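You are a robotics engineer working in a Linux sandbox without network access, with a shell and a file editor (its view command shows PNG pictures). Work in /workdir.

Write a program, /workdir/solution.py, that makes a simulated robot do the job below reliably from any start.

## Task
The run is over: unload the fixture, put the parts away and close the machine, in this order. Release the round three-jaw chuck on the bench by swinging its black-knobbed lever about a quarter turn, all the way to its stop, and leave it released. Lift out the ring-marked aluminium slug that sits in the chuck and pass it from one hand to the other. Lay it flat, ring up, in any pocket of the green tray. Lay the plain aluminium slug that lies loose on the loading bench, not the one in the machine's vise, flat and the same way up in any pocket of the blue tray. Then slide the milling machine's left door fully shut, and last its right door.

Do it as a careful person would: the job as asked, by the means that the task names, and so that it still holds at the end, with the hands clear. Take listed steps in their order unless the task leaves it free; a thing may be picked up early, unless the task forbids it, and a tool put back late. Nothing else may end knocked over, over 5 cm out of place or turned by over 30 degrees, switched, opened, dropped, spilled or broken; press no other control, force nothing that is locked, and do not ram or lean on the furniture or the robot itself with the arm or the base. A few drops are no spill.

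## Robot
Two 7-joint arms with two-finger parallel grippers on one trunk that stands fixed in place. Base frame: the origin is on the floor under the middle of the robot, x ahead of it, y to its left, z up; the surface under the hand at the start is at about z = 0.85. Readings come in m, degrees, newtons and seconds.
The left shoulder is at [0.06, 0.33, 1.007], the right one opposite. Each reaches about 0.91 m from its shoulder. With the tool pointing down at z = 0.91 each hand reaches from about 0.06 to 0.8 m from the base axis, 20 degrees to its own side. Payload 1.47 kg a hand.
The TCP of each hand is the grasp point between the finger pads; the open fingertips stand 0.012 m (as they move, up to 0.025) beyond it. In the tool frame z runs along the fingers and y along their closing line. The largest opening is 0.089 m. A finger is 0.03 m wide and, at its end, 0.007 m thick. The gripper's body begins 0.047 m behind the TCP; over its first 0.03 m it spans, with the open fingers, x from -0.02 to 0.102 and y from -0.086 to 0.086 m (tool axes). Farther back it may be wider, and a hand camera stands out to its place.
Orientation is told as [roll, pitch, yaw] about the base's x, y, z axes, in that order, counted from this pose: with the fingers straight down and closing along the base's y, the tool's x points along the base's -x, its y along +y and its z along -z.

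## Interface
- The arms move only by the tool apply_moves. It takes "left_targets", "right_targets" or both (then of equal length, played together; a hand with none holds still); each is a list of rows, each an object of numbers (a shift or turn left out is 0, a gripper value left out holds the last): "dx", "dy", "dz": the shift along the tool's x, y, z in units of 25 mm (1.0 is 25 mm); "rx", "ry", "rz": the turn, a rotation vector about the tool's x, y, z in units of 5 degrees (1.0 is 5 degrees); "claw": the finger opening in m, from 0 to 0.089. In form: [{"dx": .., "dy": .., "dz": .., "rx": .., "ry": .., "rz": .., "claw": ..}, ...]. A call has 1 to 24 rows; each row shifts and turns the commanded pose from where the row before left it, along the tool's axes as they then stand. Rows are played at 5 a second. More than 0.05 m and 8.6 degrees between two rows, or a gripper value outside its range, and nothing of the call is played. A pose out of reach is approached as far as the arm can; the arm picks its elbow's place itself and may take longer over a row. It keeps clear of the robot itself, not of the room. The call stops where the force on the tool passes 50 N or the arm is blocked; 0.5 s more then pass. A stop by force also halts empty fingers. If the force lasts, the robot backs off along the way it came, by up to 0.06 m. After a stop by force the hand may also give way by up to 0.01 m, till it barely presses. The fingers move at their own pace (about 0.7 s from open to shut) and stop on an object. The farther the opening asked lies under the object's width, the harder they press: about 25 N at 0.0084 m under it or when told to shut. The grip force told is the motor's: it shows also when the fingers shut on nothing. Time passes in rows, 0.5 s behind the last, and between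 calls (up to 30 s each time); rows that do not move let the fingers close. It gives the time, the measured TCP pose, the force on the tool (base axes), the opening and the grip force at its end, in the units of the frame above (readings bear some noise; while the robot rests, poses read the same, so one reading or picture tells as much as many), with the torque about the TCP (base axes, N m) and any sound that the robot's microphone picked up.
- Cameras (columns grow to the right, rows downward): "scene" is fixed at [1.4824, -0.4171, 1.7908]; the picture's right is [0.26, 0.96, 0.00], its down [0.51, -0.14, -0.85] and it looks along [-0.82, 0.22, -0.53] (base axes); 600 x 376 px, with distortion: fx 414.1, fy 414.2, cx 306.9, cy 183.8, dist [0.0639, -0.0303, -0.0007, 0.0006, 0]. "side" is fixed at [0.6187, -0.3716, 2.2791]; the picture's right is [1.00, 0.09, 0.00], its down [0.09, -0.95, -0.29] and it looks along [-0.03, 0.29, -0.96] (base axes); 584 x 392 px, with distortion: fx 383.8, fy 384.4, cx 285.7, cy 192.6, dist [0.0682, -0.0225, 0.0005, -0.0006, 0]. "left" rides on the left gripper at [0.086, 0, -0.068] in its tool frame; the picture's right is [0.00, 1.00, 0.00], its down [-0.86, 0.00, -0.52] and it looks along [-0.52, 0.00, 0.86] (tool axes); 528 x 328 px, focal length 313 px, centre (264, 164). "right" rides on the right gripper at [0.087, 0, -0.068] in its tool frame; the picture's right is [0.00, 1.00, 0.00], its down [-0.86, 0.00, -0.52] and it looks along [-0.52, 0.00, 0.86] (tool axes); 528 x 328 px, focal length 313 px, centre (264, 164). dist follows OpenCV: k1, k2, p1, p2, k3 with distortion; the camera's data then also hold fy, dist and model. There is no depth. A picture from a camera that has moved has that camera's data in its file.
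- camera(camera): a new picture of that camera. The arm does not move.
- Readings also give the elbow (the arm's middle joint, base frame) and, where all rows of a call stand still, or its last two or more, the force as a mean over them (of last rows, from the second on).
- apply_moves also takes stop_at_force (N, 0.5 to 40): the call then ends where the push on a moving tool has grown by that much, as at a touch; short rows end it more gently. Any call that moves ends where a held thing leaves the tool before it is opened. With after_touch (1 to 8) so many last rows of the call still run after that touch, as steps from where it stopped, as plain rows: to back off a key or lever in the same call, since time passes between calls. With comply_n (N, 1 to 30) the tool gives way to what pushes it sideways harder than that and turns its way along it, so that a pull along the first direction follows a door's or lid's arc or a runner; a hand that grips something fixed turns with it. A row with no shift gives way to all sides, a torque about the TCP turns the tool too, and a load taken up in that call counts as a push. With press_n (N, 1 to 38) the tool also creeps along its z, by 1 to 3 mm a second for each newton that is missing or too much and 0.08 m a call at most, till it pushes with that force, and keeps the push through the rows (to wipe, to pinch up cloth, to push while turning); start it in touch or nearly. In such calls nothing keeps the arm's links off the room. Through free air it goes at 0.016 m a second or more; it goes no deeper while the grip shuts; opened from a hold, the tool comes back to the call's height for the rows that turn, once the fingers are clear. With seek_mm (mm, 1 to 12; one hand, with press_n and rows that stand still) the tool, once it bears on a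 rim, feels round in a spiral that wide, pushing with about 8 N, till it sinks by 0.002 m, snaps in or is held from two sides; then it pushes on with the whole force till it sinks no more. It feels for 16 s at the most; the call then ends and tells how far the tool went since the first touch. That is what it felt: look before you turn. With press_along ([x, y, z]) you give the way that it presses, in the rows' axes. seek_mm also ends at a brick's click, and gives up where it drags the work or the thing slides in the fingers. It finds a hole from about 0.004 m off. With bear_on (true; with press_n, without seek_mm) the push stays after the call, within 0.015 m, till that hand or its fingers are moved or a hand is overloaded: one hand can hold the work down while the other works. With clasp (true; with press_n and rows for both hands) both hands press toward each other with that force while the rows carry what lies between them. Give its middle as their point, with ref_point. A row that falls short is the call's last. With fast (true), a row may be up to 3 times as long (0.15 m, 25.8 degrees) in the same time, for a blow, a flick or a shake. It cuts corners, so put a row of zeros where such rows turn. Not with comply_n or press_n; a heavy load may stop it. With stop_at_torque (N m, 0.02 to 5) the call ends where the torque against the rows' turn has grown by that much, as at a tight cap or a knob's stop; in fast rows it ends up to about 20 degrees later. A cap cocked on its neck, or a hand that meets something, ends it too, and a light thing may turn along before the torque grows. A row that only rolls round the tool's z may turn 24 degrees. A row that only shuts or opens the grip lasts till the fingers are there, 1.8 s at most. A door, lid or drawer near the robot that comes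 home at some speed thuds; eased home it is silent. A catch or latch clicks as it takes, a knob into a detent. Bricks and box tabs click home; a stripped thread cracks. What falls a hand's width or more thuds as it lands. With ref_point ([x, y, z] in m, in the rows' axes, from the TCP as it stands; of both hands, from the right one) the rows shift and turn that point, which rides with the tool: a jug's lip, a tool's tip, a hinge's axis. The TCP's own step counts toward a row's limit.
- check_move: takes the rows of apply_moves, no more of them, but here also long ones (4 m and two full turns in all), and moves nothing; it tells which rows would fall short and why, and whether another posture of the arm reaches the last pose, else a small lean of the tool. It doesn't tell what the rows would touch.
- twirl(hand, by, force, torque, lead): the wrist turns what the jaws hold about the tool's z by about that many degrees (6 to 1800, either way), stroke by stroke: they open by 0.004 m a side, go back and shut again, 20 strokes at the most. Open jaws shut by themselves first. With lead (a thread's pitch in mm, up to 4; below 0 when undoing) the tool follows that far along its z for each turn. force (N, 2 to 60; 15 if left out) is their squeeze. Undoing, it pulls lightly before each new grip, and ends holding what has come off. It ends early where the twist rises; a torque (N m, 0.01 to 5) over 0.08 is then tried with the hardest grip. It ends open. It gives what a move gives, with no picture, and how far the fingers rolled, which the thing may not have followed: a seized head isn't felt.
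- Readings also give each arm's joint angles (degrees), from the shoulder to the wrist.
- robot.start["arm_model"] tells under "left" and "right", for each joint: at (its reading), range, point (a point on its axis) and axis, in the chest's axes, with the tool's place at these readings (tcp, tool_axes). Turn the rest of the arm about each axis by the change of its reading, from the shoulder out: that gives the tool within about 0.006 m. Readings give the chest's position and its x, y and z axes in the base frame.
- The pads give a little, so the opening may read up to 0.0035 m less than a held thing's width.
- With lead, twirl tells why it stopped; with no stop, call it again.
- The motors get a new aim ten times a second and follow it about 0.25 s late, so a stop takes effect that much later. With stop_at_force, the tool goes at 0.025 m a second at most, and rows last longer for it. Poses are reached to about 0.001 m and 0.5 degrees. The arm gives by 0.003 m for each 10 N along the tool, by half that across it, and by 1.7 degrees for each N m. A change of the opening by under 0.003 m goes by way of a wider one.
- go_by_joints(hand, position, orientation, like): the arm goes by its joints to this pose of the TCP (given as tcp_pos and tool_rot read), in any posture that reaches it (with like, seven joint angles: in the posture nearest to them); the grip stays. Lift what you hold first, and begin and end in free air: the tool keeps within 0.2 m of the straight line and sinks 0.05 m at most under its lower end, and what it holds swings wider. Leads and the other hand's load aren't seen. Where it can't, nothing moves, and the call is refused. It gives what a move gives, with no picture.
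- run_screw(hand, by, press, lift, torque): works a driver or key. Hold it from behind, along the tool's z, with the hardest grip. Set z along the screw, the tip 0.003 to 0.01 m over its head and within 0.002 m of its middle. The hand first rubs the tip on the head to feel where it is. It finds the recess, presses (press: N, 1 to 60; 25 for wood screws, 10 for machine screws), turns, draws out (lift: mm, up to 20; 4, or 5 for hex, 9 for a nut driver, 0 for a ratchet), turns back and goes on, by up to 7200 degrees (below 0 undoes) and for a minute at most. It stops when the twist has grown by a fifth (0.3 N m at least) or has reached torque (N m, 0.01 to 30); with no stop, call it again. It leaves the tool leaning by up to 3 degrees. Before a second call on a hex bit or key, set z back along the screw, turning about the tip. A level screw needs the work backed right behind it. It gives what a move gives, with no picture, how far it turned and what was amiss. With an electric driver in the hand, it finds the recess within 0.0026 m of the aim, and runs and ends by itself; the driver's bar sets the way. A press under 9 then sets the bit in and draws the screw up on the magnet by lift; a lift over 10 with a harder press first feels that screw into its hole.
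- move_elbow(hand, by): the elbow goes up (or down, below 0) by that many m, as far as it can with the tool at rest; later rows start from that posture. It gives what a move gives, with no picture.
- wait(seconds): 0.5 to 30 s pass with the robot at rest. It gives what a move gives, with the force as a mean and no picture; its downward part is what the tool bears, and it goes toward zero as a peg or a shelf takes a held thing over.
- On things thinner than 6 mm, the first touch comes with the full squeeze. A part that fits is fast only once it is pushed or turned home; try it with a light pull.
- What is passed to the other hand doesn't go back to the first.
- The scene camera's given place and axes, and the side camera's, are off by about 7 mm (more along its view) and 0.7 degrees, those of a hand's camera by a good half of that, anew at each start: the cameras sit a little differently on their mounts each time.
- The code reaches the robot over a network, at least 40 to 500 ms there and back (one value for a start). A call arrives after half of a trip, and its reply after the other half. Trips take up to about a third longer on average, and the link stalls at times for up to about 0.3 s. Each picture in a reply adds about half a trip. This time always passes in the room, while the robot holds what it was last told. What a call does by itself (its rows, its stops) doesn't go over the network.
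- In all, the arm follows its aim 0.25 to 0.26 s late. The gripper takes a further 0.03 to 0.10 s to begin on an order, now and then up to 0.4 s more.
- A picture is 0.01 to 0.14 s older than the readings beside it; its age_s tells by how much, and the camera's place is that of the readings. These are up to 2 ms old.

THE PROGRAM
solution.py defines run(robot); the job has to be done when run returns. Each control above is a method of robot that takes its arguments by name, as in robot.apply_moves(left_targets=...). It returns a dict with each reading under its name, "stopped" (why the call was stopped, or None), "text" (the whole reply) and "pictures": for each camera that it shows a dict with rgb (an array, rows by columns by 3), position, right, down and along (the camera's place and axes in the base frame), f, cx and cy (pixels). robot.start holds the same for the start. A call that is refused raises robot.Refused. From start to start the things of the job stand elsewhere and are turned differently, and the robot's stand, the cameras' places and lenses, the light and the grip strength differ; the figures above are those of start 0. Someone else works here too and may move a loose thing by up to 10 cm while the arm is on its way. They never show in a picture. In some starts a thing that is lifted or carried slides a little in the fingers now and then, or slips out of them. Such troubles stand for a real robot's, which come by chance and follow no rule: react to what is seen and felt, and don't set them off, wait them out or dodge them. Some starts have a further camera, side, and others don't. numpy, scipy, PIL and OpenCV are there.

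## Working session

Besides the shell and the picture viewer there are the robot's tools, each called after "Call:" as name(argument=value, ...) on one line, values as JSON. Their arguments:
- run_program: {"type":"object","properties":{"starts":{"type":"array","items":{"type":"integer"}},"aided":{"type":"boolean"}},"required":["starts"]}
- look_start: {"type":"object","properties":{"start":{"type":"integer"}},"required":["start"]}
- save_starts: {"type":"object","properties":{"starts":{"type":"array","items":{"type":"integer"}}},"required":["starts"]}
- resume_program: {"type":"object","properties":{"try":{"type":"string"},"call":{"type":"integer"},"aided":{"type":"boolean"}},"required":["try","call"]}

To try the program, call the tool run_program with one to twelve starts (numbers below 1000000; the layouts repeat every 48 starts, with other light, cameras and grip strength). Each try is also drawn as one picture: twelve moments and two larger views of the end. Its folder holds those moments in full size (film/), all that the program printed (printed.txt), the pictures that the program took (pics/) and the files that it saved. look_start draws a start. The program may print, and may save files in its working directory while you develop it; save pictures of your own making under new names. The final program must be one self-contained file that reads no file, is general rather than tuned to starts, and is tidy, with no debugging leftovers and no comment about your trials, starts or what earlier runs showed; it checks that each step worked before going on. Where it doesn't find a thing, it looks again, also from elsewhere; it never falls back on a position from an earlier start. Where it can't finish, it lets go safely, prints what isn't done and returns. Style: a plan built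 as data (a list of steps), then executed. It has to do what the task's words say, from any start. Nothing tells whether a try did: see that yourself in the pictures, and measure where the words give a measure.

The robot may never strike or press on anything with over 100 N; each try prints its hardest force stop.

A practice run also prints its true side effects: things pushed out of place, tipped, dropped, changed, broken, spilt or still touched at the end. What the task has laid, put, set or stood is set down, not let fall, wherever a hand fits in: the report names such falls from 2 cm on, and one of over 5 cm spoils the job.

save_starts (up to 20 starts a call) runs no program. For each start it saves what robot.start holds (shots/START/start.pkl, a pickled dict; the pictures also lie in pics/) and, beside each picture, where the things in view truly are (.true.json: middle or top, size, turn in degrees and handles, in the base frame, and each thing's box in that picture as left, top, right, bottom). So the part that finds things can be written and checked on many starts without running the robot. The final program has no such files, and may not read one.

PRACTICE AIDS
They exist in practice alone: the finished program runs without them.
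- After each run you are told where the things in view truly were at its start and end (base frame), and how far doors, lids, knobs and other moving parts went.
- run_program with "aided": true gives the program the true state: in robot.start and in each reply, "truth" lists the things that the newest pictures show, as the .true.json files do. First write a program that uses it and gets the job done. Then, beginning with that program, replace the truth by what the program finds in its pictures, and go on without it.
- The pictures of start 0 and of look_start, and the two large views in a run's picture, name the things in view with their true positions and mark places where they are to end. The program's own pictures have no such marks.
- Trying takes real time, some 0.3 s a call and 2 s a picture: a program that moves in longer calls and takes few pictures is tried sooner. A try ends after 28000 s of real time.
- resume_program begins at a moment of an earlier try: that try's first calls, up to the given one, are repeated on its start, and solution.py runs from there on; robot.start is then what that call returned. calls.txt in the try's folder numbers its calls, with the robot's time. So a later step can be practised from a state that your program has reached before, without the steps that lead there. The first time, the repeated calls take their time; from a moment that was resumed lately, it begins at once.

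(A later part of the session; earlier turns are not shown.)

Call:
run_program(starts=[2,3,4,5,6,7,8,9,10,11], aided=true)

```text
start 2: the program ran to its end; ended at 263 s after 141 calls; force stops 0; side effects: none; picture: runs/012_start2/film.png
truly, at the start (base frame, m): chuck lever middle [0.539, 0.401, 0.896], turned to 90.3 degrees (shut 0.0, open 100.0); ring-marked aluminium slug middle [0.64, 0.46, 0.918], turned -90.0 degrees; done tray top [0.332, -0.103, 0.855], turned 160.0 degrees; round aluminium slug middle [0.343, 0.476, 0.865], turned -108.0 degrees; raw tray top [0.337, 0.171, 0.855], turned 15.0 degrees; left sliding door middle [0.969, 0.641, 1.372], slid to 0.353 (shut 0.0, open 0.353); right sliding door middle [0.969, -0.476, 1.372], slid to 0.353 (shut 0.0, open 0.353)
truly, at the end (base frame, m): chuck lever middle [0.582, 0.561, 0.896], turned to -0.0 degrees (shut 0.0, open 100.0); ring-marked aluminium slug middle [0.414, -0.093, 0.87], turned -83.0 degrees; done tray top [0.332, -0.103, 0.855], turned 160.0 degrees; round aluminium slug middle [0.398, 0.226, 0.87], turned -156.0 degrees; raw tray top [0.337, 0.171, 0.855], turned 15.0 degrees; left sliding door middle [0.969, 0.288, 1.372], slid to -0.0 (shut 0.0, open 0.353); right sliding door middle [0.969, -0.123, 1.372], slid to -0.0 (shut 0.0, open 0.353); right chuck jaw middle [0.614, 0.415, 0.911], slid to -0.0 (shut 0.0, open 0.01); left chuck jaw middle [0.614, 0.505, 0.911], slid to -0.0 (shut 0.0, open 0.01); ink pad middle [0.525, -0.26, 0.856], turned -93.0 degrees; oilstone middle [0.555, 0.25, 0.862], turned -15.0 degrees; blue parts tray middle [0.337, 0.171, 0.859], turned 15.0 degrees; rear chuck jaw middle [0.692, 0.46, 0.911], slid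 to -0.0 (shut 0.0, open 0.01); inspection stamp middle [0.525, -0.15, 0.885], turned -85.0 degrees; chip brush middle [0.61, -0.23, 0.858], turned 88.0 degrees; sponge middle [0.57, 0.14, 0.866]
truly, parts that move: chuck lever turns from 0 (shut) to 100 (open) degrees: 90.3 at the start, -0 to 90.3 on the way, -0 at the end; left sliding door slides from 0 (shut) to 353 (open) mm: 353 at the start, -0 to 353 on the way, -0 at the end; right sliding door slides from 0 (shut) to 353 (open) mm: 353 at the start, -0 to 353 on the way, -0 at the end; right chuck jaw slides from 0 (shut) to 10 (open) mm: 7.9 at the start, -0 to 7.9 on the way, -0 at the end; left chuck jaw slides from 0 (shut) to 10 (open) mm: 7.9 at the start, -0 to 7.9 on the way, -0 at the end; rear chuck jaw slides from 0 (shut) to 10 (open) mm: 7.9 at the start, -0 to 7.9 on the way, -0 at the end; gauge plunger knob slides from 0 (shut) to 15 (open) mm: -0 at the start, -0 to -0 on the way, -0 at the end; tool drawer slides from 0 (shut) to 380 (open) mm: 0 at the start, 0 to 0 on the way, 0 at the end
The job is done.

start 3: the program ran to its end; ended at 160 s after 90 calls; force stops 0; side effects: marked doesn't lie flat; picture: runs/012_start3/film.png
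truly, at the start (base frame, m): chuck lever middle [0.539, 0.301, 0.896], turned to 90.3 degrees (shut 0.0, open 100.0); ring-marked aluminium slug middle [0.64, 0.36, 0.918], turned -90.0 degrees; done tray top [0.332, -0.347, 0.855], turned -49.0 degrees; round aluminium slug middle [0.485, 0.417, 0.865], turned -99.0 degrees; raw tray top [0.363, 0.129, 0.855], turned 116.0 degrees; left sliding door middle [0.969, 0.541, 1.372], slid to 0.353 (shut 0.0, open 0.353); right sliding door middle [0.969, -0.576, 1.372], slid to 0.353 (shut 0.0, open 0.353)
truly, at the end (base frame, m): chuck lever middle [0.582, 0.461, 0.896], turned to -0.0 degrees (shut 0.0, open 100.0); ring-marked aluminium slug middle [0.354, -0.316, 0.876], turned -129.0 degrees; done tray top [0.332, -0.347, 0.855], turned -49.0 degrees; round aluminium slug middle [0.454, 0.311, 0.865], turned -97.0 degrees; raw tray top [0.363, 0.129, 0.855], turned 116.0 degrees; left sliding door middle [0.969, 0.541, 1.372], slid to 0.353 (shut 0.0, open 0.353); right sliding door middle [0.969, -0.576, 1.372], slid to 0.353 (shut 0.0, open 0.353); blue parts tray middle [0.363, 0.129, 0.859], turned 116.0 degrees; green parts tray middle [0.332, -0.347, 0.859], turned -49.0 degrees; ink pad middle [0.525, -0.36, 0.856], turned -93.0 degrees; inspection stamp middle [0.525, -0.25, 0.885], turned -85.0 degrees; oilstone middle [0.555, 0.15, 0.862], turned -15.0 degrees; right chuck jaw middle [0.614, 0.315, 0.911], slid to -0.0 (shut 0.0, open 0.01); chip brush middle [0.61, -0.33, 0.858], turned 88.0 degrees; left chuck jaw middle [0.614, 0.405, 0.911], slid to -0.0 (shut 0.0, open 0.01); sponge middle [0.57, 0.04, 0.866]
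truly, parts that move: chuck lever turns from 0 (shut) to 100 (open) degrees: 90.3 at the start, -0 to 90.3 on the way, -0 at the end; left sliding door slides from 0 (shut) to 353 (open) mm: 353 at the start, 353 to 353 on the way, 353 at the end; right sliding door slides from 0 (shut) to 353 (open) mm: 353 at the start, 353 to 353 on the way, 353 at the end; right chuck jaw slides from 0 (shut) to 10 (open) mm: 7.9 at the start, -0 to 7.9 on the way, -0 at the end; left chuck jaw slides from 0 (shut) to 10 (open) mm: 7.9 at the start, -0 to 7.9 on the way, -0 at the end; rear chuck jaw slides from 0 (shut) to 10 (open) mm: 7.9 at the start, -0 to 7.9 on the way, -0 at the end; gauge plunger knob slides from 0 (shut) to 15 (open) mm: -0 at the start, -0 to -0 on the way, -0 at the end
Trying again: the slug left the right hand.
Trying again: the slug left the left hand.
Stopped: lost. Not done: lay the plain slug in the blue tray; find the door handles; shut the left door; shut the right door.

start 4: the program ran to its end; ended at 312 s after 149 calls; force stops 0; side effects: slug doesn't lie flat; picture: runs/012_start4/film.png
truly, at the start (base frame, m): chuck lever middle [0.539, 0.301, 0.896], turned to 90.3 degrees (shut 0.0, open 100.0); ring-marked aluminium slug middle [0.64, 0.36, 0.918], turned -90.0 degrees; done tray top [0.349, -0.301, 0.855], turned 81.0 degrees; round aluminium slug middle [0.411, 0.531, 0.865], turned -22.0 degrees; raw tray top [0.332, 0.164, 0.855], turned 49.0 degrees; left sliding door middle [0.969, 0.541, 1.372], slid to 0.353 (shut 0.0, open 0.353); right sliding door middle [0.969, -0.577, 1.372], slid to 0.353 (shut 0.0, open 0.353)
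truly, at the end (base frame, m): chuck lever middle [0.582, 0.461, 0.896], turned to -0.0 degrees (shut 0.0, open 100.0); ring-marked aluminium slug middle [0.395, -0.233, 0.87], turned -91.0 degrees; done tray top [0.349, -0.301, 0.855], turned 81.0 degrees; round aluminium slug middle [0.347, 0.251, 0.877], turned -70.0 degrees; raw tray top [0.332, 0.164, 0.855], turned 49.0 degrees; left sliding door middle [0.969, 0.188, 1.372], slid to -0.0 (shut 0.0, open 0.353); right sliding door middle [0.969, -0.224, 1.372], slid to 0.0 (shut 0.0, open 0.353); green parts tray middle [0.349, -0.301, 0.859], turned 81.0 degrees; left chuck jaw middle [0.614, 0.405, 0.911], slid to -0.0 (shut 0.0, open 0.01); ink pad middle [0.525, -0.36, 0.856], turned -93.0 degrees; right chuck jaw middle [0.614, 0.315, 0.911], slid to -0.0 (shut 0.0, open 0.01); inspection stamp middle [0.525, -0.25, 0.885], turned -85.0 degrees; chip brush middle [0.61, -0.33, 0.858], turned 88.0 degrees; rear chuck jaw middle [0.692, 0.36, 0.911], slid to -0.0 (shut 0.0, open 0.01); blue parts tray middle [0.332, 0.164, 0.859], turned 49.0 degrees; oilstone middle [0.555, 0.15, 0.862], turned -15.0 degrees
truly, parts that move: chuck lever turns from 0 (shut) to 100 (open) degrees: 90.3 at the start, -0 to 90.3 on the way, -0 at the end; left sliding door slides from 0 (shut) to 353 (open) mm: 353 at the start, -0 to 353 on the way, -0 at the end; right sliding door slides from 0 (shut) to 353 (open) mm: 353 at the start, -0 to 353 on the way, 0 at the end; right chuck jaw slides from 0 (shut) to 10 (open) mm: 7.9 at the start, -0 to 7.9 on the way, -0 at the end; left chuck jaw slides from 0 (shut) to 10 (open) mm: 7.9 at the start, -0 to 7.9 on the way, -0 at the end; rear chuck jaw slides from 0 (shut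) to 10 (open) mm: 7.9 at the start, -0 to 7.9 on the way, -0 at the end; gauge plunger knob slides from 0 (shut) to 15 (open) mm: -0 at the start, -0 to -0 on the way, -0 at the end; air valve lever turns from 0 (shut) to 90 (open) degrees: 90 at the start, 90 to 90 on the way, 90 at the end
Trying again: the slug left the right hand.
The job is done.

start 5: the program ran to its end; ended at 289 s after 142 calls; force stops 0; side effects: none; picture: runs/012_start5/film.png
truly, at the start (base frame, m): chuck lever middle [0.539, 0.301, 0.896], turned to 90.3 degrees (shut 0.0, open 100.0); ring-marked aluminium slug middle [0.64, 0.36, 0.918], turned -90.0 degrees; done tray top [0.347, -0.3, 0.855], turned -21.0 degrees; round aluminium slug middle [0.3, 0.481, 0.865], turned 156.0 degrees; raw tray top [0.409, 0.087, 0.855], turned 87.0 degrees; left sliding door middle [0.969, 0.541, 1.372], slid to 0.353 (shut 0.0, open 0.353); right sliding door middle [0.969, -0.577, 1.372], slid to 0.353 (shut 0.0, open 0.353)
truly, at the end (base frame, m): chuck lever middle [0.582, 0.461, 0.896], turned to -0.0 degrees (shut 0.0, open 100.0); ring-marked aluminium slug middle [0.429, -0.292, 0.87], turned -103.0 degrees; done tray top [0.347, -0.3, 0.855], turned -21.0 degrees; round aluminium slug middle [0.375, 0.16, 0.87], turned 95.0 degrees; raw tray top [0.409, 0.087, 0.855], turned 87.0 degrees; left sliding door middle [0.969, 0.188, 1.372], slid to -0.0 (shut 0.0, open 0.353); right sliding door middle [0.969, -0.224, 1.372], slid to -0.0 (shut 0.0, open 0.353); green parts tray middle [0.347, -0.3, 0.859], turned -21.0 degrees; left chuck jaw middle [0.614, 0.405, 0.911], slid to -0.0 (shut 0.0, open 0.01); ink pad middle [0.525, -0.36, 0.856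], turned -93.0 degrees; right chuck jaw middle [0.614, 0.315, 0.911], slid to -0.0 (shut 0.0, open 0.01); inspection stamp middle [0.525, -0.25, 0.885], turned -85.0 degrees; chip brush middle [0.61, -0.33, 0.858], turned 88.0 degrees; rear chuck jaw middle [0.692, 0.36, 0.911], slid to -0.0 (shut 0.0, open 0.01); oilstone middle [0.555, 0.15, 0.862], turned -15.0 degrees; scrap tin middle [0.56, 0.66, 0.88], turned -90.0 degrees
truly, parts that move: chuck lever turns from 0 (shut) to 100 (open) degrees: 90.3 at the start, -0 to 90.3 on the way, -0 at the end; left sliding door slides from 0 (shut) to 353 (open) mm: 353 at the start, -0 to 353 on the way, -0 at the end; right sliding door slides from 0 (shut) to 353 (open) mm: 353 at the start, -0 to 353 on the way, -0 at the end; right chuck jaw slides from 0 (shut) to 10 (open) mm: 7.9 at the start, -0 to 7.9 on the way, -0 at the end; left chuck jaw slides from 0 (shut) to 10 (open) mm: 7.9 at the start, -0 to 7.9 on the way, -0 at the end; rear chuck jaw slides from 0 (shut) to 10 (open) mm: 7.9 at the start, -0 to 7.9 on the way, -0 at the end; gauge plunger knob slides from 0 (shut) to 15 (open) mm: -0 at the start, -0 to -0 on the way, -0 at the end; air valve lever turns from 0 (shut) to 90 (open) degrees: 90 at the start, 90 to 90 on the way, 90 at the end
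The job is done.

start 6: the program ran to its end; ended at 299 s after 149 calls; force stops 0; side effects: slug doesn't lie flat; picture: runs/012_start6/film.png
truly, at the start (base frame, m): chuck lever middle [0.539, 0.301, 0.896], turned to 90.3 degrees (shut 0.0, open 100.0); ring-marked aluminium slug middle [0.64, 0.36, 0.918], turned -90.0 degrees; done tray top [0.348, -0.362, 0.855], turned 68.0 degrees; round aluminium slug middle [0.292, 0.281, 0.865], turned -132.0 degrees; raw tray top [0.353, 0.012, 0.855], turned -145.0 degrees; left sliding door middle [0.969, 0.541, 1.372], slid to 0.353 (shut 0.0, open 0.353); right sliding door middle [0.969, -0.576, 1.372], slid to 0.353 (shut 0.0, open 0.353)
truly, at the end (base frame, m): chuck lever middle [0.582, 0.461, 0.896], turned to -0.0 degrees (shut 0.0, open 100.0); ring-marked aluminium slug middle [0.41, -0.306, 0.87], turned -108.0 degrees; done tray top [0.348, -0.362, 0.855], turned 68.0 degrees; round aluminium slug middle [0.388, 0.09, 0.876], turned -178.0 degrees; raw tray top [0.353, 0.012, 0.855], turned -145.0 degrees; left sliding door middle [0.969, 0.188, 1.372], slid to -0.0 (shut 0.0, open 0.353); right sliding door middle [0.969, -0.223, 1.372], slid to -0.0 (shut 0.0, open 0.353); green parts tray middle [0.348, -0.362, 0.859], turned 68.0 degrees; left chuck jaw middle [0.614, 0.405, 0.911], slid to -0.0 (shut 0.0, open 0.01); ink pad middle [0.525, -0.36, 0.856], turned -93.0 degrees; right chuck jaw middle [0.614, 0.315, 0.911], slid to -0.0 (shut 0.0, open 0.01); inspection stamp middle [0.525, -0.25, 0.885], turned -85.0 degrees; chip brush middle [0.61, -0.33, 0.858], turned 88.0 degrees; rear chuck jaw middle [0.692, 0.36, 0.911], slid to -0.0 (shut 0.0, open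 0.01); oilstone middle [0.555, 0.15, 0.862], turned -15.0 degrees; scrap tin middle [0.56, 0.66, 0.88], turned -90.0 degrees
truly, parts that move: chuck lever turns from 0 (shut) to 100 (open) degrees: 90.3 at the start, -0 to 90.3 on the way, -0 at the end; left sliding door slides from 0 (shut) to 353 (open) mm: 353 at the start, -0 to 353 on the way, -0 at the end; right sliding door slides from 0 (shut) to 353 (open) mm: 353 at the start, -0 to 353 on the way, -0 at the end; right chuck jaw slides from 0 (shut) to 10 (open) mm: 7.9 at the start, -0 to 7.9 on the way, -0 at the end; left chuck jaw slides from 0 (shut) to 10 (open) mm: 7.9 at the start, -0 to 7.9 on the way, -0 at the end; rear chuck jaw slides from 0 (shut) to 10 (open) mm: 7.9 at the start, -0 to 7.9 on the way, -0 at the end; gauge plunger knob slides from 0 (shut) to 15 (open) mm: -0 at the start, -0 to -0 on the way, -0 at the end; air valve lever turns from 0 (shut) to 90 (open) degrees: 90 at the start, 90 to 90 on the way, 90 at the end
Trying again: the slug is no longer between the fingers.
The job is done.

start 7: the program ran to its end; ended at 272 s after 143 calls; force stops 0; side effects: right door is still touched; picture: runs/012_start7/film.png
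truly, at the start (base frame, m): chuck lever middle [0.539, 0.251, 0.896], turned to 90.3 degrees (shut 0.0, open 100.0); ring-marked aluminium slug middle [0.64, 0.31, 0.918], turned -90.0 degrees; done tray top [0.388, -0.302, 0.855], turned -91.0 degrees; round aluminium slug middle [0.351, 0.293, 0.865], turned 67.0 degrees; raw tray top [0.324, 0.004, 0.855], turned 174.0 degrees; left sliding door middle [0.969, 0.491, 1.372], slid to 0.353 (shut 0.0, open 0.353); right sliding door middle [0.969, -0.627, 1.372], slid to 0.353 (shut 0.0, open 0.353)
truly, at the end (base frame, m): chuck lever middle [0.582, 0.411, 0.896], turned to -0.0 degrees (shut 0.0, open 100.0); ring-marked aluminium slug middle [0.427, -0.23, 0.87], turned -86.0 degrees; done tray top [0.388, -0.302, 0.855], turned -91.0 degrees; round aluminium slug middle [0.328, 0.04, 0.87], turned 39.0 degrees; raw tray top [0.324, 0.004, 0.855], turned 174.0 degrees; left sliding door middle [0.969, 0.138, 1.372], slid to -0.0 (shut 0.0, open 0.353); right sliding door middle [0.969, -0.274, 1.372], slid to -0.0 (shut 0.0, open 0.353); left chuck jaw middle [0.614, 0.355, 0.911], slid to -0.0 (shut 0.0, open 0.01); right chuck jaw middle [0.614, 0.265, 0.911], slid to -0.0 (shut 0.0, open 0.01); spoked aluminium wheel middle [0.755, 0.14, 0.864], turned -80.0 degrees; sponge middle [0.57, -0.01, 0.866]; scrap tin middle [0.56, 0.61, 0.88], turned -90.0 degrees; rear chuck jaw middle [0.692, 0.31, 0.911], slid to -0.0 (shut 0.0, open 0.01); aluminium offcut middle [0.542, 0.62, 0.861], turned -90.0 degrees; job card middle [0.555, -0.16, 0.851], turned -87.0 degrees; front vise jaw middle [1.257, -0.055, 1.136], slid to -0.0002 (shut -0.001, open 0.004)
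truly, parts that move: chuck lever turns from 0 (shut) to 100 (open) degrees: 90.3 at the start, -0 to 90.3 on the way, -0 at the end; left sliding door slides from 0 (shut) to 353 (open) mm: 353 at the start, -0 to 353 on the way, -0 at the end; right sliding door slides from 0 (shut) to 353 (open) mm: 353 at the start, -0 to 353 on the way, -0 at the end; left chuck jaw slides from 0 (shut) to 10 (open) mm: 7.9 at the start, -0 to 7.9 on the way, -0 at the end; right chuck jaw slides from 0 (shut) to 10 (open) mm: 7.9 at the start, -0 to 7.9 on the way, -0 at the end; rear chuck jaw slides from 0 (shut) to 10 (open) mm: 7.9 at the start, -0 to 7.9 on the way, -0 at the end; gauge plunger knob slides from 0 (shut) to 15 (open) mm: -0 at the start, -0 to -0 on the way, -0 at the end; air valve lever turns from 0 (shut) to 90 (open) degrees: 90 at the start, 90 to 90 on the way, 90 at the end
Trying again: the left hand did not arrive (stopped in row 3 (left hand): the force on the tool changed by as much as was asked; the commanded pose now lies on the row's line, as far along as the tool got).
Stopped: the right hand did not arrive (stopped in row 1 (right hand): the force on the tool changed by as much as was asked; the commanded pose now lies on the row's line, as far along as the tool got). Not done: shut the right door.

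start 8: the program ran to its end; ended at 101 s after 52 calls; force stops 0; side effects: none; picture: runs/012_start8/film.png
truly, at the start (base frame, m): chuck lever middle [0.539, 0.301, 0.896], turned to 90.3 degrees (shut 0.0, open 100.0); ring-marked aluminium slug middle [0.64, 0.36, 0.918], turned -90.0 degrees; done tray top [0.342, -0.296, 0.855], turned -135.0 degrees; round aluminium slug middle [0.313, 0.327, 0.865], turned 173.0 degrees; raw tray top [0.373, 0.134, 0.855], turned 179.0 degrees; left sliding door middle [0.969, 0.541, 1.372], slid to 0.353 (shut 0.0, open 0.353); right sliding door middle [0.969, -0.577, 1.372], slid to 0.353 (shut 0.0, open 0.353)
truly, at the end (base frame, m): chuck lever middle [0.582, 0.461, 0.896], turned to -0.0 degrees (shut 0.0, open 100.0); ring-marked aluminium slug middle [0.758, 0.038, 0.865], turned -71.0 degrees; done tray top [0.342, -0.296, 0.855], turned -135.0 degrees; round aluminium slug middle [0.313, 0.327, 0.865], turned 173.0 degrees; raw tray top [0.373, 0.134, 0.855], turned 179.0 degrees; left sliding door middle [0.969, 0.541, 1.372], slid to 0.353 (shut 0.0, open 0.353); right sliding door middle [0.969, -0.577, 1.372], slid to 0.353 (shut 0.0, open 0.353); spoked aluminium wheel middle [0.755, 0.19, 0.864], turned -80.0 degrees; sponge middle [0.57, 0.04, 0.866]; oilstone middle [0.555, 0.15, 0.862], turned -15.0 degrees; job card middle [0.555, -0.11, 0.851], turned -87.0 degrees; chip brush middle [0.61, -0.33, 0.858], turned 88.0 degrees; inspection stamp middle [0.525, -0.25, 0.885], turned -85.0 degrees; right chuck jaw middle [0.614, 0.315, 0.911], slid to -0.0 (shut 0.0, open 0.01); rear chuck jaw middle [0.692, 0.36, 0.911], slid to -0.0 (shut 0.0, open 0.01); ink pad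 middle [0.525, -0.36, 0.856], turned -93.0 degrees
truly, parts that move: chuck lever turns from 0 (shut) to 100 (open) degrees: 90.3 at the start, -0 to 90.3 on the way, -0 at the end; left sliding door slides from 0 (shut) to 353 (open) mm: 353 at the start, 353 to 353 on the way, 353 at the end; right sliding door slides from 0 (shut) to 353 (open) mm: 353 at the start, 353 to 353 on the way, 353 at the end; right chuck jaw slides from 0 (shut) to 10 (open) mm: 7.9 at the start, -0 to 7.9 on the way, -0 at the end; left chuck jaw slides from 0 (shut) to 10 (open) mm: 7.9 at the start, -0 to 7.9 on the way, -0 at the end; rear chuck jaw slides from 0 (shut) to 10 (open) mm: 7.9 at the start, -0 to 7.9 on the way, -0 at the end; gauge plunger knob slides from 0 (shut) to 15 (open) mm: -0 at the start, -0 to -0 on the way, -0 at the end; tool drawer slides from 0 (shut) to 380 (open) mm: 0 at the start, 0 to 0 on the way, 0 at the end
Trying again: the slug left the left hand.
Trying again: the left hand did not arrive (stopped in row 4 (left hand): the force on the tool changed by as much as was asked; the commanded pose now lies on the row's line, as far along as the tool got).
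Trying again: the left hand cannot reach [0.76 0.04 0.98].
Trying again: the left hand cannot reach [0.76 0.04 0.98].
Trying again: the left hand cannot reach [0.76 0.04 0.98].
Trying again: the left hand cannot reach [0.76 0.04 0.98].
Stopped: the left hand cannot reach [0.76 0.04 0.98]. Not done: pass the ring-marked slug from hand to hand; lay the ring-marked slug in the green tray; lay the plain slug in the blue tray; find the door handles; shut the left door; shut the right door.

start 9: the program ran to its end; ended at 275 s after 141 calls; force stops 0; side effects: none; picture: runs/012_start9/film.png
truly, at the start (base frame, m): chuck lever middle [0.539, 0.301, 0.896], turned to 90.3 degrees (shut 0.0, open 100.0); ring-marked aluminium slug middle [0.64, 0.36, 0.918], turned -90.0 degrees; done tray top [0.305, -0.296, 0.855], turned 69.0 degrees; round aluminium slug middle [0.353, 0.397, 0.865], turned -17.0 degrees; raw tray top [0.33, 0.119, 0.855], turned -85.0 degrees; left sliding door middle [0.969, 0.541, 1.372], slid to 0.353 (shut 0.0, open 0.353); right sliding door middle [0.969, -0.577, 1.372], slid to 0.353 (shut 0.0, open 0.353)
truly, at the end (base frame, m): chuck lever middle [0.582, 0.461, 0.896], turned to -0.0 degrees (shut 0.0, open 100.0); ring-marked aluminium slug middle [0.366, -0.241, 0.87], turned -94.0 degrees; done tray top [0.305, -0.296, 0.855], turned 69.0 degrees; round aluminium slug middle [0.36, 0.195, 0.87], turned -54.0 degrees; raw tray top [0.33, 0.119, 0.855], turned -85.0 degrees; left sliding door middle [0.969, 0.188, 1.372], slid to -0.0 (shut 0.0, open 0.353); right sliding door middle [0.969, -0.224, 1.372], slid to -0.0 (shut 0.0, open 0.353); left chuck jaw middle [0.614, 0.405, 0.911],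 slid to -0.0 (shut 0.0, open 0.01); ink pad middle [0.525, -0.36, 0.856], turned -93.0 degrees; green parts tray middle [0.305, -0.296, 0.859], turned 69.0 degrees; right chuck jaw middle [0.614, 0.315, 0.911], slid to -0.0 (shut 0.0, open 0.01); inspection stamp middle [0.525, -0.25, 0.885], turned -85.0 degrees; chip brush middle [0.61, -0.33, 0.858], turned 88.0 degrees; rear chuck jaw middle [0.692, 0.36, 0.911], slid to -0.0 (shut 0.0, open 0.01); aluminium offcut middle [0.56, 0.639, 0.858], turned -90.0 degrees; oilstone middle [0.555, 0.15, 0.862], turned -15.0 degrees
truly, parts that move: chuck lever turns from 0 (shut) to 100 (open) degrees: 90.3 at the start, -0 to 90.3 on the way, -0 at the end; left sliding door slides from 0 (shut) to 353 (open) mm: 353 at the start, -0 to 353 on the way, -0 at the end; right sliding door slides from 0 (shut) to 353 (open) mm: 353 at the start, -0 to 353 on the way, -0 at the end; right chuck jaw slides from 0 (shut) to 10 (open) mm: 7.9 at the start, -0 to 7.9 on the way, -0 at the end; left chuck jaw slides from 0 (shut) to 10 (open) mm: 7.9 at the start, -0 to 7.9 on the way, -0 at the end; rear chuck jaw slides from 0 (shut) to 10 (open) mm: 7.9 at the start, -0 to 7.9 on the way, -0 at the end; gauge plunger knob slides from 0 (shut) to 15 (open) mm: -0 at the start, -0 to -0 on the way, -0 at the end; tool drawer slides from 0 (shut) to 380 (open) mm: 0 at the start, 0 to 0 on the way, 0 at the end
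The job is done.

start 10: the program ran to its end; ended at 272 s after 141 calls; force stops 0; side effects: none; picture: runs/012_start10/film.png
truly, at the start (base frame, m): chuck lever middle [0.539, 0.301, 0.896], turned to 90.3 degrees (shut 0.0, open 100.0); ring-marked aluminium slug middle [0.64, 0.36, 0.918], turned -90.0 degrees; done tray top [0.327, -0.384, 0.855], turned 158.0 degrees; round aluminium slug middle [0.461, 0.251, 0.865], turned -162.0 degrees; raw tray top [0.319, 0.219, 0.855], turned 88.0 degrees; left sliding door middle [0.969, 0.541, 1.372], slid to 0.353 (shut 0.0, open 0.353); right sliding door middle [0.969, -0.577, 1.372], slid to 0.353 (shut 0.0, open 0.353)
truly, at the end (base frame, m): chuck lever middle [0.582, 0.461, 0.896], turned to -0.0 degrees (shut 0.0, open 100.0); ring-marked aluminium slug middle [0.41, -0.374, 0.87], turned -102.0 degrees; done tray top [0.327, -0.384, 0.855], turned 158.0 degrees; round aluminium slug middle [0.36, 0.291, 0.87], turned -159.0 degrees; raw tray top [0.319, 0.219, 0.855], turned 88.0 degrees; left sliding door middle [0.969, 0.188, 1.372], slid to -0.0 (shut 0.0, open 0.353); right sliding door middle [0.969, -0.224, 1.372], slid to -0.0 (shut 0.0, open 0.353); green parts tray middle [0.327, -0.384, 0.859], turned 158.0 degrees; left chuck jaw middle [0.614, 0.405, 0.911], slid to -0.0 (shut 0.0, open 0.01); ink pad middle [0.525, -0.36, 0.856], turned -93.0 degrees; right chuck jaw middle [0.614, 0.315, 0.911], slid to -0.0 (shut 0.0, open 0.01); inspection stamp middle [0.525, -0.25, 0.885], turned -85.0 degrees; blue parts tray middle [0.319, 0.219, 0.859], turned 88.0 degrees; chip brush middle [0.61, -0.33, 0.858], turned 88.0 degrees; rear chuck jaw middle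 [0.692, 0.36, 0.911], slid to -0.0 (shut 0.0, open 0.01); oilstone middle [0.555, 0.15, 0.862], turned -15.0 degrees
truly, parts that move: chuck lever turns from 0 (shut) to 100 (open) degrees: 90.3 at the start, -0 to 90.3 on the way, -0 at the end; left sliding door slides from 0 (shut) to 353 (open) mm: 353 at the start, -0 to 353 on the way, -0 at the end; right sliding door slides from 0 (shut) to 353 (open) mm: 353 at the start, -0 to 353 on the way, -0 at the end; right chuck jaw slides from 0 (shut) to 10 (open) mm: 7.9 at the start, -0 to 7.9 on the way, -0 at the end; left chuck jaw slides from 0 (shut) to 10 (open) mm: 7.9 at the start, -0 to 7.9 on the way, -0 at the end; rear chuck jaw slides from 0 (shut) to 10 (open) mm: 7.9 at the start, -0 to 7.9 on the way, -0 at the end; gauge plunger knob slides from 0 (shut) to 15 (open) mm: -0 at the start, -0 to -0 on the way, -0 at the end; cycle start button slides from 0 (shut) to 4 (open) mm: -0 at the start, -0 to -0 on the way, -0 at the end
The job is done.

start 11: the program ran to its end; ended at 274 s after 141 calls; force stops 0; side effects: none; picture: runs/012_start11/film.png
truly, at the start (base frame, m): chuck lever middle [0.539, 0.301, 0.896], turned to 90.3 degrees (shut 0.0, open 100.0); ring-marked aluminium slug middle [0.64, 0.36, 0.918], turned -90.0 degrees; done tray top [0.282, -0.334, 0.855], turned 87.0 degrees; round aluminium slug middle [0.538, 0.454, 0.865], turned -8.0 degrees; raw tray top [0.364, 0.053, 0.855], turned 100.0 degrees; left sliding door middle [0.969, 0.541, 1.372], slid to 0.353 (shut 0.0, open 0.353); right sliding door middle [0.969, -0.576, 1.372], slid to 0.353 (shut 0.0, open 0.353)
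truly, at the end (base frame, m): chuck lever middle [0.582, 0.461, 0.896], turned to -0.0 degrees (shut 0.0, open 100.0); ring-marked aluminium slug middle [0.323, -0.261, 0.87], turned -114.0 degrees; done tray top [0.282, -0.334, 0.855], turned 87.0 degrees; round aluminium slug middle [0.388, 0.133, 0.87], turned -51.0 degrees; raw tray top [0.364, 0.053, 0.855], turned 100.0 degrees; left sliding door middle [0.969, 0.188, 1.372], slid to -0.0 (shut 0.0, open 0.353); right sliding door middle [0.969, -0.223, 1.372], slid to -0.0 (shut 0.0, open 0.353); left chuck jaw middle [0.614, 0.405, 0.911], slid to -0.0 (shut 0.0, open 0.01); ink pad middle [0.525, -0.36, 0.856], turned -93.0 degrees; green parts tray middle [0.282, -0.334, 0.859], turned 87.0 degrees; right chuck jaw middle [0.614, 0.315, 0.911], slid to -0.0 (shut 0.0, open 0.01); inspection stamp middle [0.525, -0.25, 0.885], turned -85.0 degrees; chip brush middle [0.61, -0.33, 0.858], turned 88.0 degrees; rear chuck jaw middle [0.692, 0.36, 0.911], slid to -0.0 (shut 0.0, open 0.01); oilstone middle [0.555, 0.15, 0.862], turned -15.0 degrees; scrap tin middle [0.56, 0.66, 0.88], turned -90.0 degrees
truly, parts that move: chuck lever turns from 0 (shut) to 100 (open) degrees: 90.3 at the start, -0 to 90.3 on the way, -0 at the end; left sliding door slides from 0 (shut) to 353 (open) mm: 353 at the start, -0 to 353 on the way, -0 at the end; right sliding door slides from 0 (shut) to 353 (open) mm: 353 at the start, -0 to 353 on the way, -0 at the end; right chuck jaw slides from 0 (shut) to 10 (open) mm: 7.9 at the start, -0 to 7.9 on the way, -0 at the end; left chuck jaw slides from 0 (shut) to 10 (open) mm: 7.9 at the start, -0 to 7.9 on the way, -0 at the end; rear chuck jaw slides from 0 (shut) to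 10 (open) mm: 7.9 at the start, -0 to 7.9 on the way, -0 at the end; gauge plunger knob slides from 0 (shut) to 15 (open) mm: -0 at the start, -0 to -0 on the way, -0 at the end; air valve lever turns from 0 (shut) to 90 (open) degrees: 90 at the start, 90 to 90 on the way, 90 at the end
The job is done.
```

```bash
cd /workdir && ls && wc -l src/*.py dev/*.py && cat src/a_head.py src/b_view.py
```

```text
__pycache__
build.sh
dev
log.txt
pics
runs
short.sh
shots
solution.py
src
start0
tools.py
v
   89 src/a_head.py
  112 src/b_view.py
  282 src/c_find.py
   28 src/d_door.py
  178 src/e_arm.py
  297 src/f_job.py
  110 dev/aided1.py
   70 dev/base.py
   38 dev/grip.py
   58 dev/hook.py
   33 dev/k1.py
   26 dev/lib.py
   32 dev/search.py
   32 dev/search2.py
   27 dev/search3.py
   17 dev/t2.py
   16 dev/t3.py
   12 dev/t_door.py
   16 dev/t_mount.py
 1473 total
"""Unload the chuck, put both slugs into their trays and shut the mill's doors.

All places come from the two hand cameras. Lengths are in metres, angles in
degrees, forces in newtons; places are in the base frame unless said otherwise.
"""
import itertools
from collections import namedtuple

import cv2
import numpy as np
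from scipy.spatial.transform import Rotation

# Sizes of the things; heights are above the floor.
BENCH = 0.85
SLUG_RADIUS, SLUG_HEIGHT, SLUG_CHAMFER, RING_RADIUS = 0.029, 0.030, 0.0015, 0.014
TRAY_HALF = np.array([0.113, 0.0765])
TRAY_FLOOR, TRAY_RIM = BENCH + 0.005, BENCH + 0.018
POCKETS = [(u, v) for u in (-0.074, 0.0, 0.074) for v in (-0.0373, 0.0373)]
TRAY_HUES = {"green": (110, 160), "blue": (198, 228)}
CHUCK_FOOT_RADIUS, CHUCK_PLATE_RADIUS, CHUCK_PLATE = 0.08, 0.0625, BENCH + 0.053
KNOB_RADIUS, KNOB_MIDDLE = 0.011, BENCH + 0.053
HANDLE_RADIUS, HANDLE_GRIP, SHUT_HANDLE_GAP = 0.014, BENCH + 0.26, 0.061

CAMERA_PLACE, CAMERA_TILT = np.array([0.0865, 0.0, -0.068]), 31  # in the tool frame
CARRY_HEIGHT = BENCH + 0.125  # of the TCP

X, Y, Z = np.eye(3)


class Setback(Exception):
    """A step could not be done."""


# --------------------------------------------------------------------------- geometry

def turn(axis, degrees):
    """Rotation matrix about a unit axis."""
    return Rotation.from_rotvec(np.radians(degrees) * np.asarray(axis)).as_matrix()


def heading(degrees):
    """Level unit vectors at these azimuths."""
    angle = np.radians(degrees)
    return np.stack([np.cos(angle), np.sin(angle), 0 * angle], -1)


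def azimuth(vector):
    return np.degrees(np.arctan2(vector[1], vector[0]))


def wrap(degrees, period=360):
    return (degrees + period / 2) % period - period / 2


def at_height(point, z):
    return np.array([point[0], point[1], z])


def apart(a, b):
    """Level distance between two points."""
    return np.hypot(a[0] - b[0], a[1] - b[1])


def aim(towards, tilt=0):
    """Tool axes with the camera on the side of an azimuth and the fingers tilted from
    straight down towards it."""
    return turn(Z, towards) @ turn(Y, -tilt) @ turn(X, 180)


def grid(*axes):
    """All combinations of the values along each axis, one a row."""
    return np.stack(np.meshgrid(*axes, indexing="ij"), -1).reshape(-1, len(axes))


def around(middle, reach, step):
    """A grid of rows about the middle row."""
    return middle + grid(*[np.arange(-r, r + s / 2, s) for r, s in zip(reach, step)])


def best_fit(score, middle, reach, step):
    """The row of numbers with the highest score: on a grid first, then ever finer."""
    rows = around(np.asarray(middle, float), reach, step)
    step = np.where(np.asarray(reach) > 0, step, 0.0)
    moves = np.unique(grid(*[(-s, 0, s) for s in step]), axis=0)
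    for scale in (0.5, 0.5, 0.5, 0.25, 0.25, 0.25, 0.12, 0.12, 0):
        values = np.concatenate([score(rows[i:i + 2000]) for i in range(0, len(rows), 2000)])
        best = rows[values.argmax()]
        rows = best + scale * moves
    return best, values.max()


# --------------------------------------------------------------------------- pictures

def fingertip(opening):
    """How far the fingertips stand beyond the TCP at this opening."""
    return np.sqrt(0.055 ** 2 - (opening / 2 - 0.009) ** 2) - 0.030


def sample(image, pixels):
    """Image values at places given as (..., 2), zero outside."""
    flat = (pixels.reshape(-1, 2) - 0.5).astype(np.float32)
    count = len(flat)
    flat = np.pad(flat, ((0, -count % 1024), (0, 0))).reshape(-1, 1024, 2)
    values = cv2.remap(image, flat, None, cv2.INTER_LINEAR).reshape(flat.size // 2, -1)
    return values[:count].reshape(pixels.shape[:-1] + image.shape[2:])


def colour_cast(picture):
    """A camera's colour cast, from a picture that shows mostly the grey bench."""
    rgb = np.asarray(picture["rgb"], np.float32).reshape(-1, 3) + 1
    return np.median(rgb / rgb.mean(1, keepdims=True), axis=0)


def slopes(image):
    """Change of an image per pixel, to the right and downward."""
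    smooth = cv2.GaussianBlur(image, (0, 0), 0.7)
    return np.dstack([cv2.Sobel(smooth, cv2.CV_32F, 1, 0), cv2.Sobel(smooth, cv2.CV_32F, 0, 1)]) / 8


class View:
    """A hand camera's picture with the pose it was taken from."""

    def __init__(self, picture, tcp, tool, opening, mount, cast):
        self.tcp, self.tool, self.opening = tcp, tool, opening
        axes = np.array([picture["right"], picture["down"], picture["along"]], float).T
        self.origin = tcp + tool @ CAMERA_PLACE + axes @ mount[:3]
        self.axes = axes @ turn(Z, mount[3])
        self.focal, self.centre = picture["f"], np.array([picture["cx"], picture["cy"]])
        rgb = np.asarray(picture["rgb"], np.float32) / np.float32(cast)
        self.rgb = rgb * (120 / np.median(rgb.mean(2)))
        self.grey = self.rgb.mean(2)
        self.slopes = slopes(self.grey)
        self.clear = np.ones_like(self.grey)
        self.clear[[0, -1]] = self.clear[:, [0, -1]] = 0
        half, tip = opening / 2, fingertip(opening)
        for side in (-1, 1):
            for x, y, z in ((0.0155, (0, 0.0075), (0, -0.05)), (0.011, (0, 0.013), (-0.005, -0.05)),
                            (0.016, (0, 0.04), (-0.034, -0.06))):
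                self.hide(tcp + grid((-x, x), side * (half + np.array(y)), tip + np.array(z)) @ tool.T)

    def project(self, points):
        local = (points - self.origin) @ self.axes
        return self.centre + self.focal * local[..., :2] / np.maximum(local[..., 2:], 0.01)

    def hide(self, points):
        """Leave out the part of the picture that these points span."""
        hull = cv2.convexHull(self.project(points).astype(np.int32))
        cv2.fillConvexPoly(self.clear, hull, 0)
        cv2.polylines(self.clear, [hull], True, 0, 5)

    def values(self, image, points):
        """Image values where these points appear, and how far each is in sight."""
        pixels = self.project(points)
        return sample(image, pixels), sample(self.clear, pixels)

    def crossing(self, points, outwards, along, field=None):
        """Slope of the picture across and along an outline, and how far it is in sight."""
        pixels = self.project(points)
        tangent = self.project(points + 0.001 * along) - pixels
        tangent /= np.linalg.norm(tangent, axis=-1, keepdims=True) + 1e-9
        normal = tangent[..., ::-1] * (1, -1)
        out = self.project(points + 0.001 * outwards) - pixels
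        normal *= np.sign((normal * out).sum(-1, keepdims=True))
        slope = sample(self.slopes if field is None else field, pixels)
        return (slope * normal).sum(-1), (slope * tangent).sum(-1), sample(self.clear, pixels)

    def edges(self, points, outwards, along):
        """How clearly each point lies on an edge that runs that way, and how far it is in sight."""
        across, lengthwise, seen = self.crossing(points, outwards, along)
        power = across ** 2
        return power ** 1.15 / (power + 8 * lengthwise ** 2 + 2) / 2, seen


def finger_outline(opening):
    """Points on the fingers' outline as their camera sees it, with the outward and the
    lengthwise direction at each, in the tool frame."""
    half, tip = opening / 2, fingertip(opening)
    lines = [((0.0140, half + 0.0025, tip), (0.0140, half + 0.0060, tip), Z),
             ((0.0090, half, tip - 0.0005), (-0.0090, half, tip - 0.0005), Z),
             ((-0.0150, half, tip - 0.0060), (-0.0150, half, tip - 0.0180), -X),
             ((0.0150, half + 0.0071, tip - 0.0030), (0.0150, half + 0.0071, tip - 0.0100), Y)]
    rows = [(point * flip, out * flip, (np.subtract(b, a)) * flip * 100)
            for flip in (np.array([1, 1, 1]), np.array([1, -1, 1]))
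            for a, b, out in lines for point in np.linspace(a, b, 8)]
    return np.array(rows).transpose(1, 0, 2)


def fit_mount(views):
    """How a camera sits on its mount (a shift along its own axes, and its roll), judged by
    where it shows the fingers."""
    def score(rows):
        total = 0
        for view in views:
            points, outwards, along = finger_outline(view.opening) @ view.tool.T
            points = points + view.tcp - (rows[:, :3] @ view.axes.T)[:, None]
            points -= np.radians(rows[:, 3, None, None]) * np.cross(view.axes[:, 2], points - view.origin)
            total = total + np.sqrt(np.maximum(view.crossing(points, outwards, along)[0], 0)).mean(1)
        return total / len(views)

    rough, _ = best_fit(score, np.zeros(4), (0.010, 0.010, 0.018, 0), (0.001, 0.001, 0.0015, 1))
    return best_fit(score, rough, (0.001, 0.001, 0.002, 1.2), (0.0005, 0.0005, 0.0005, 0.3))
```

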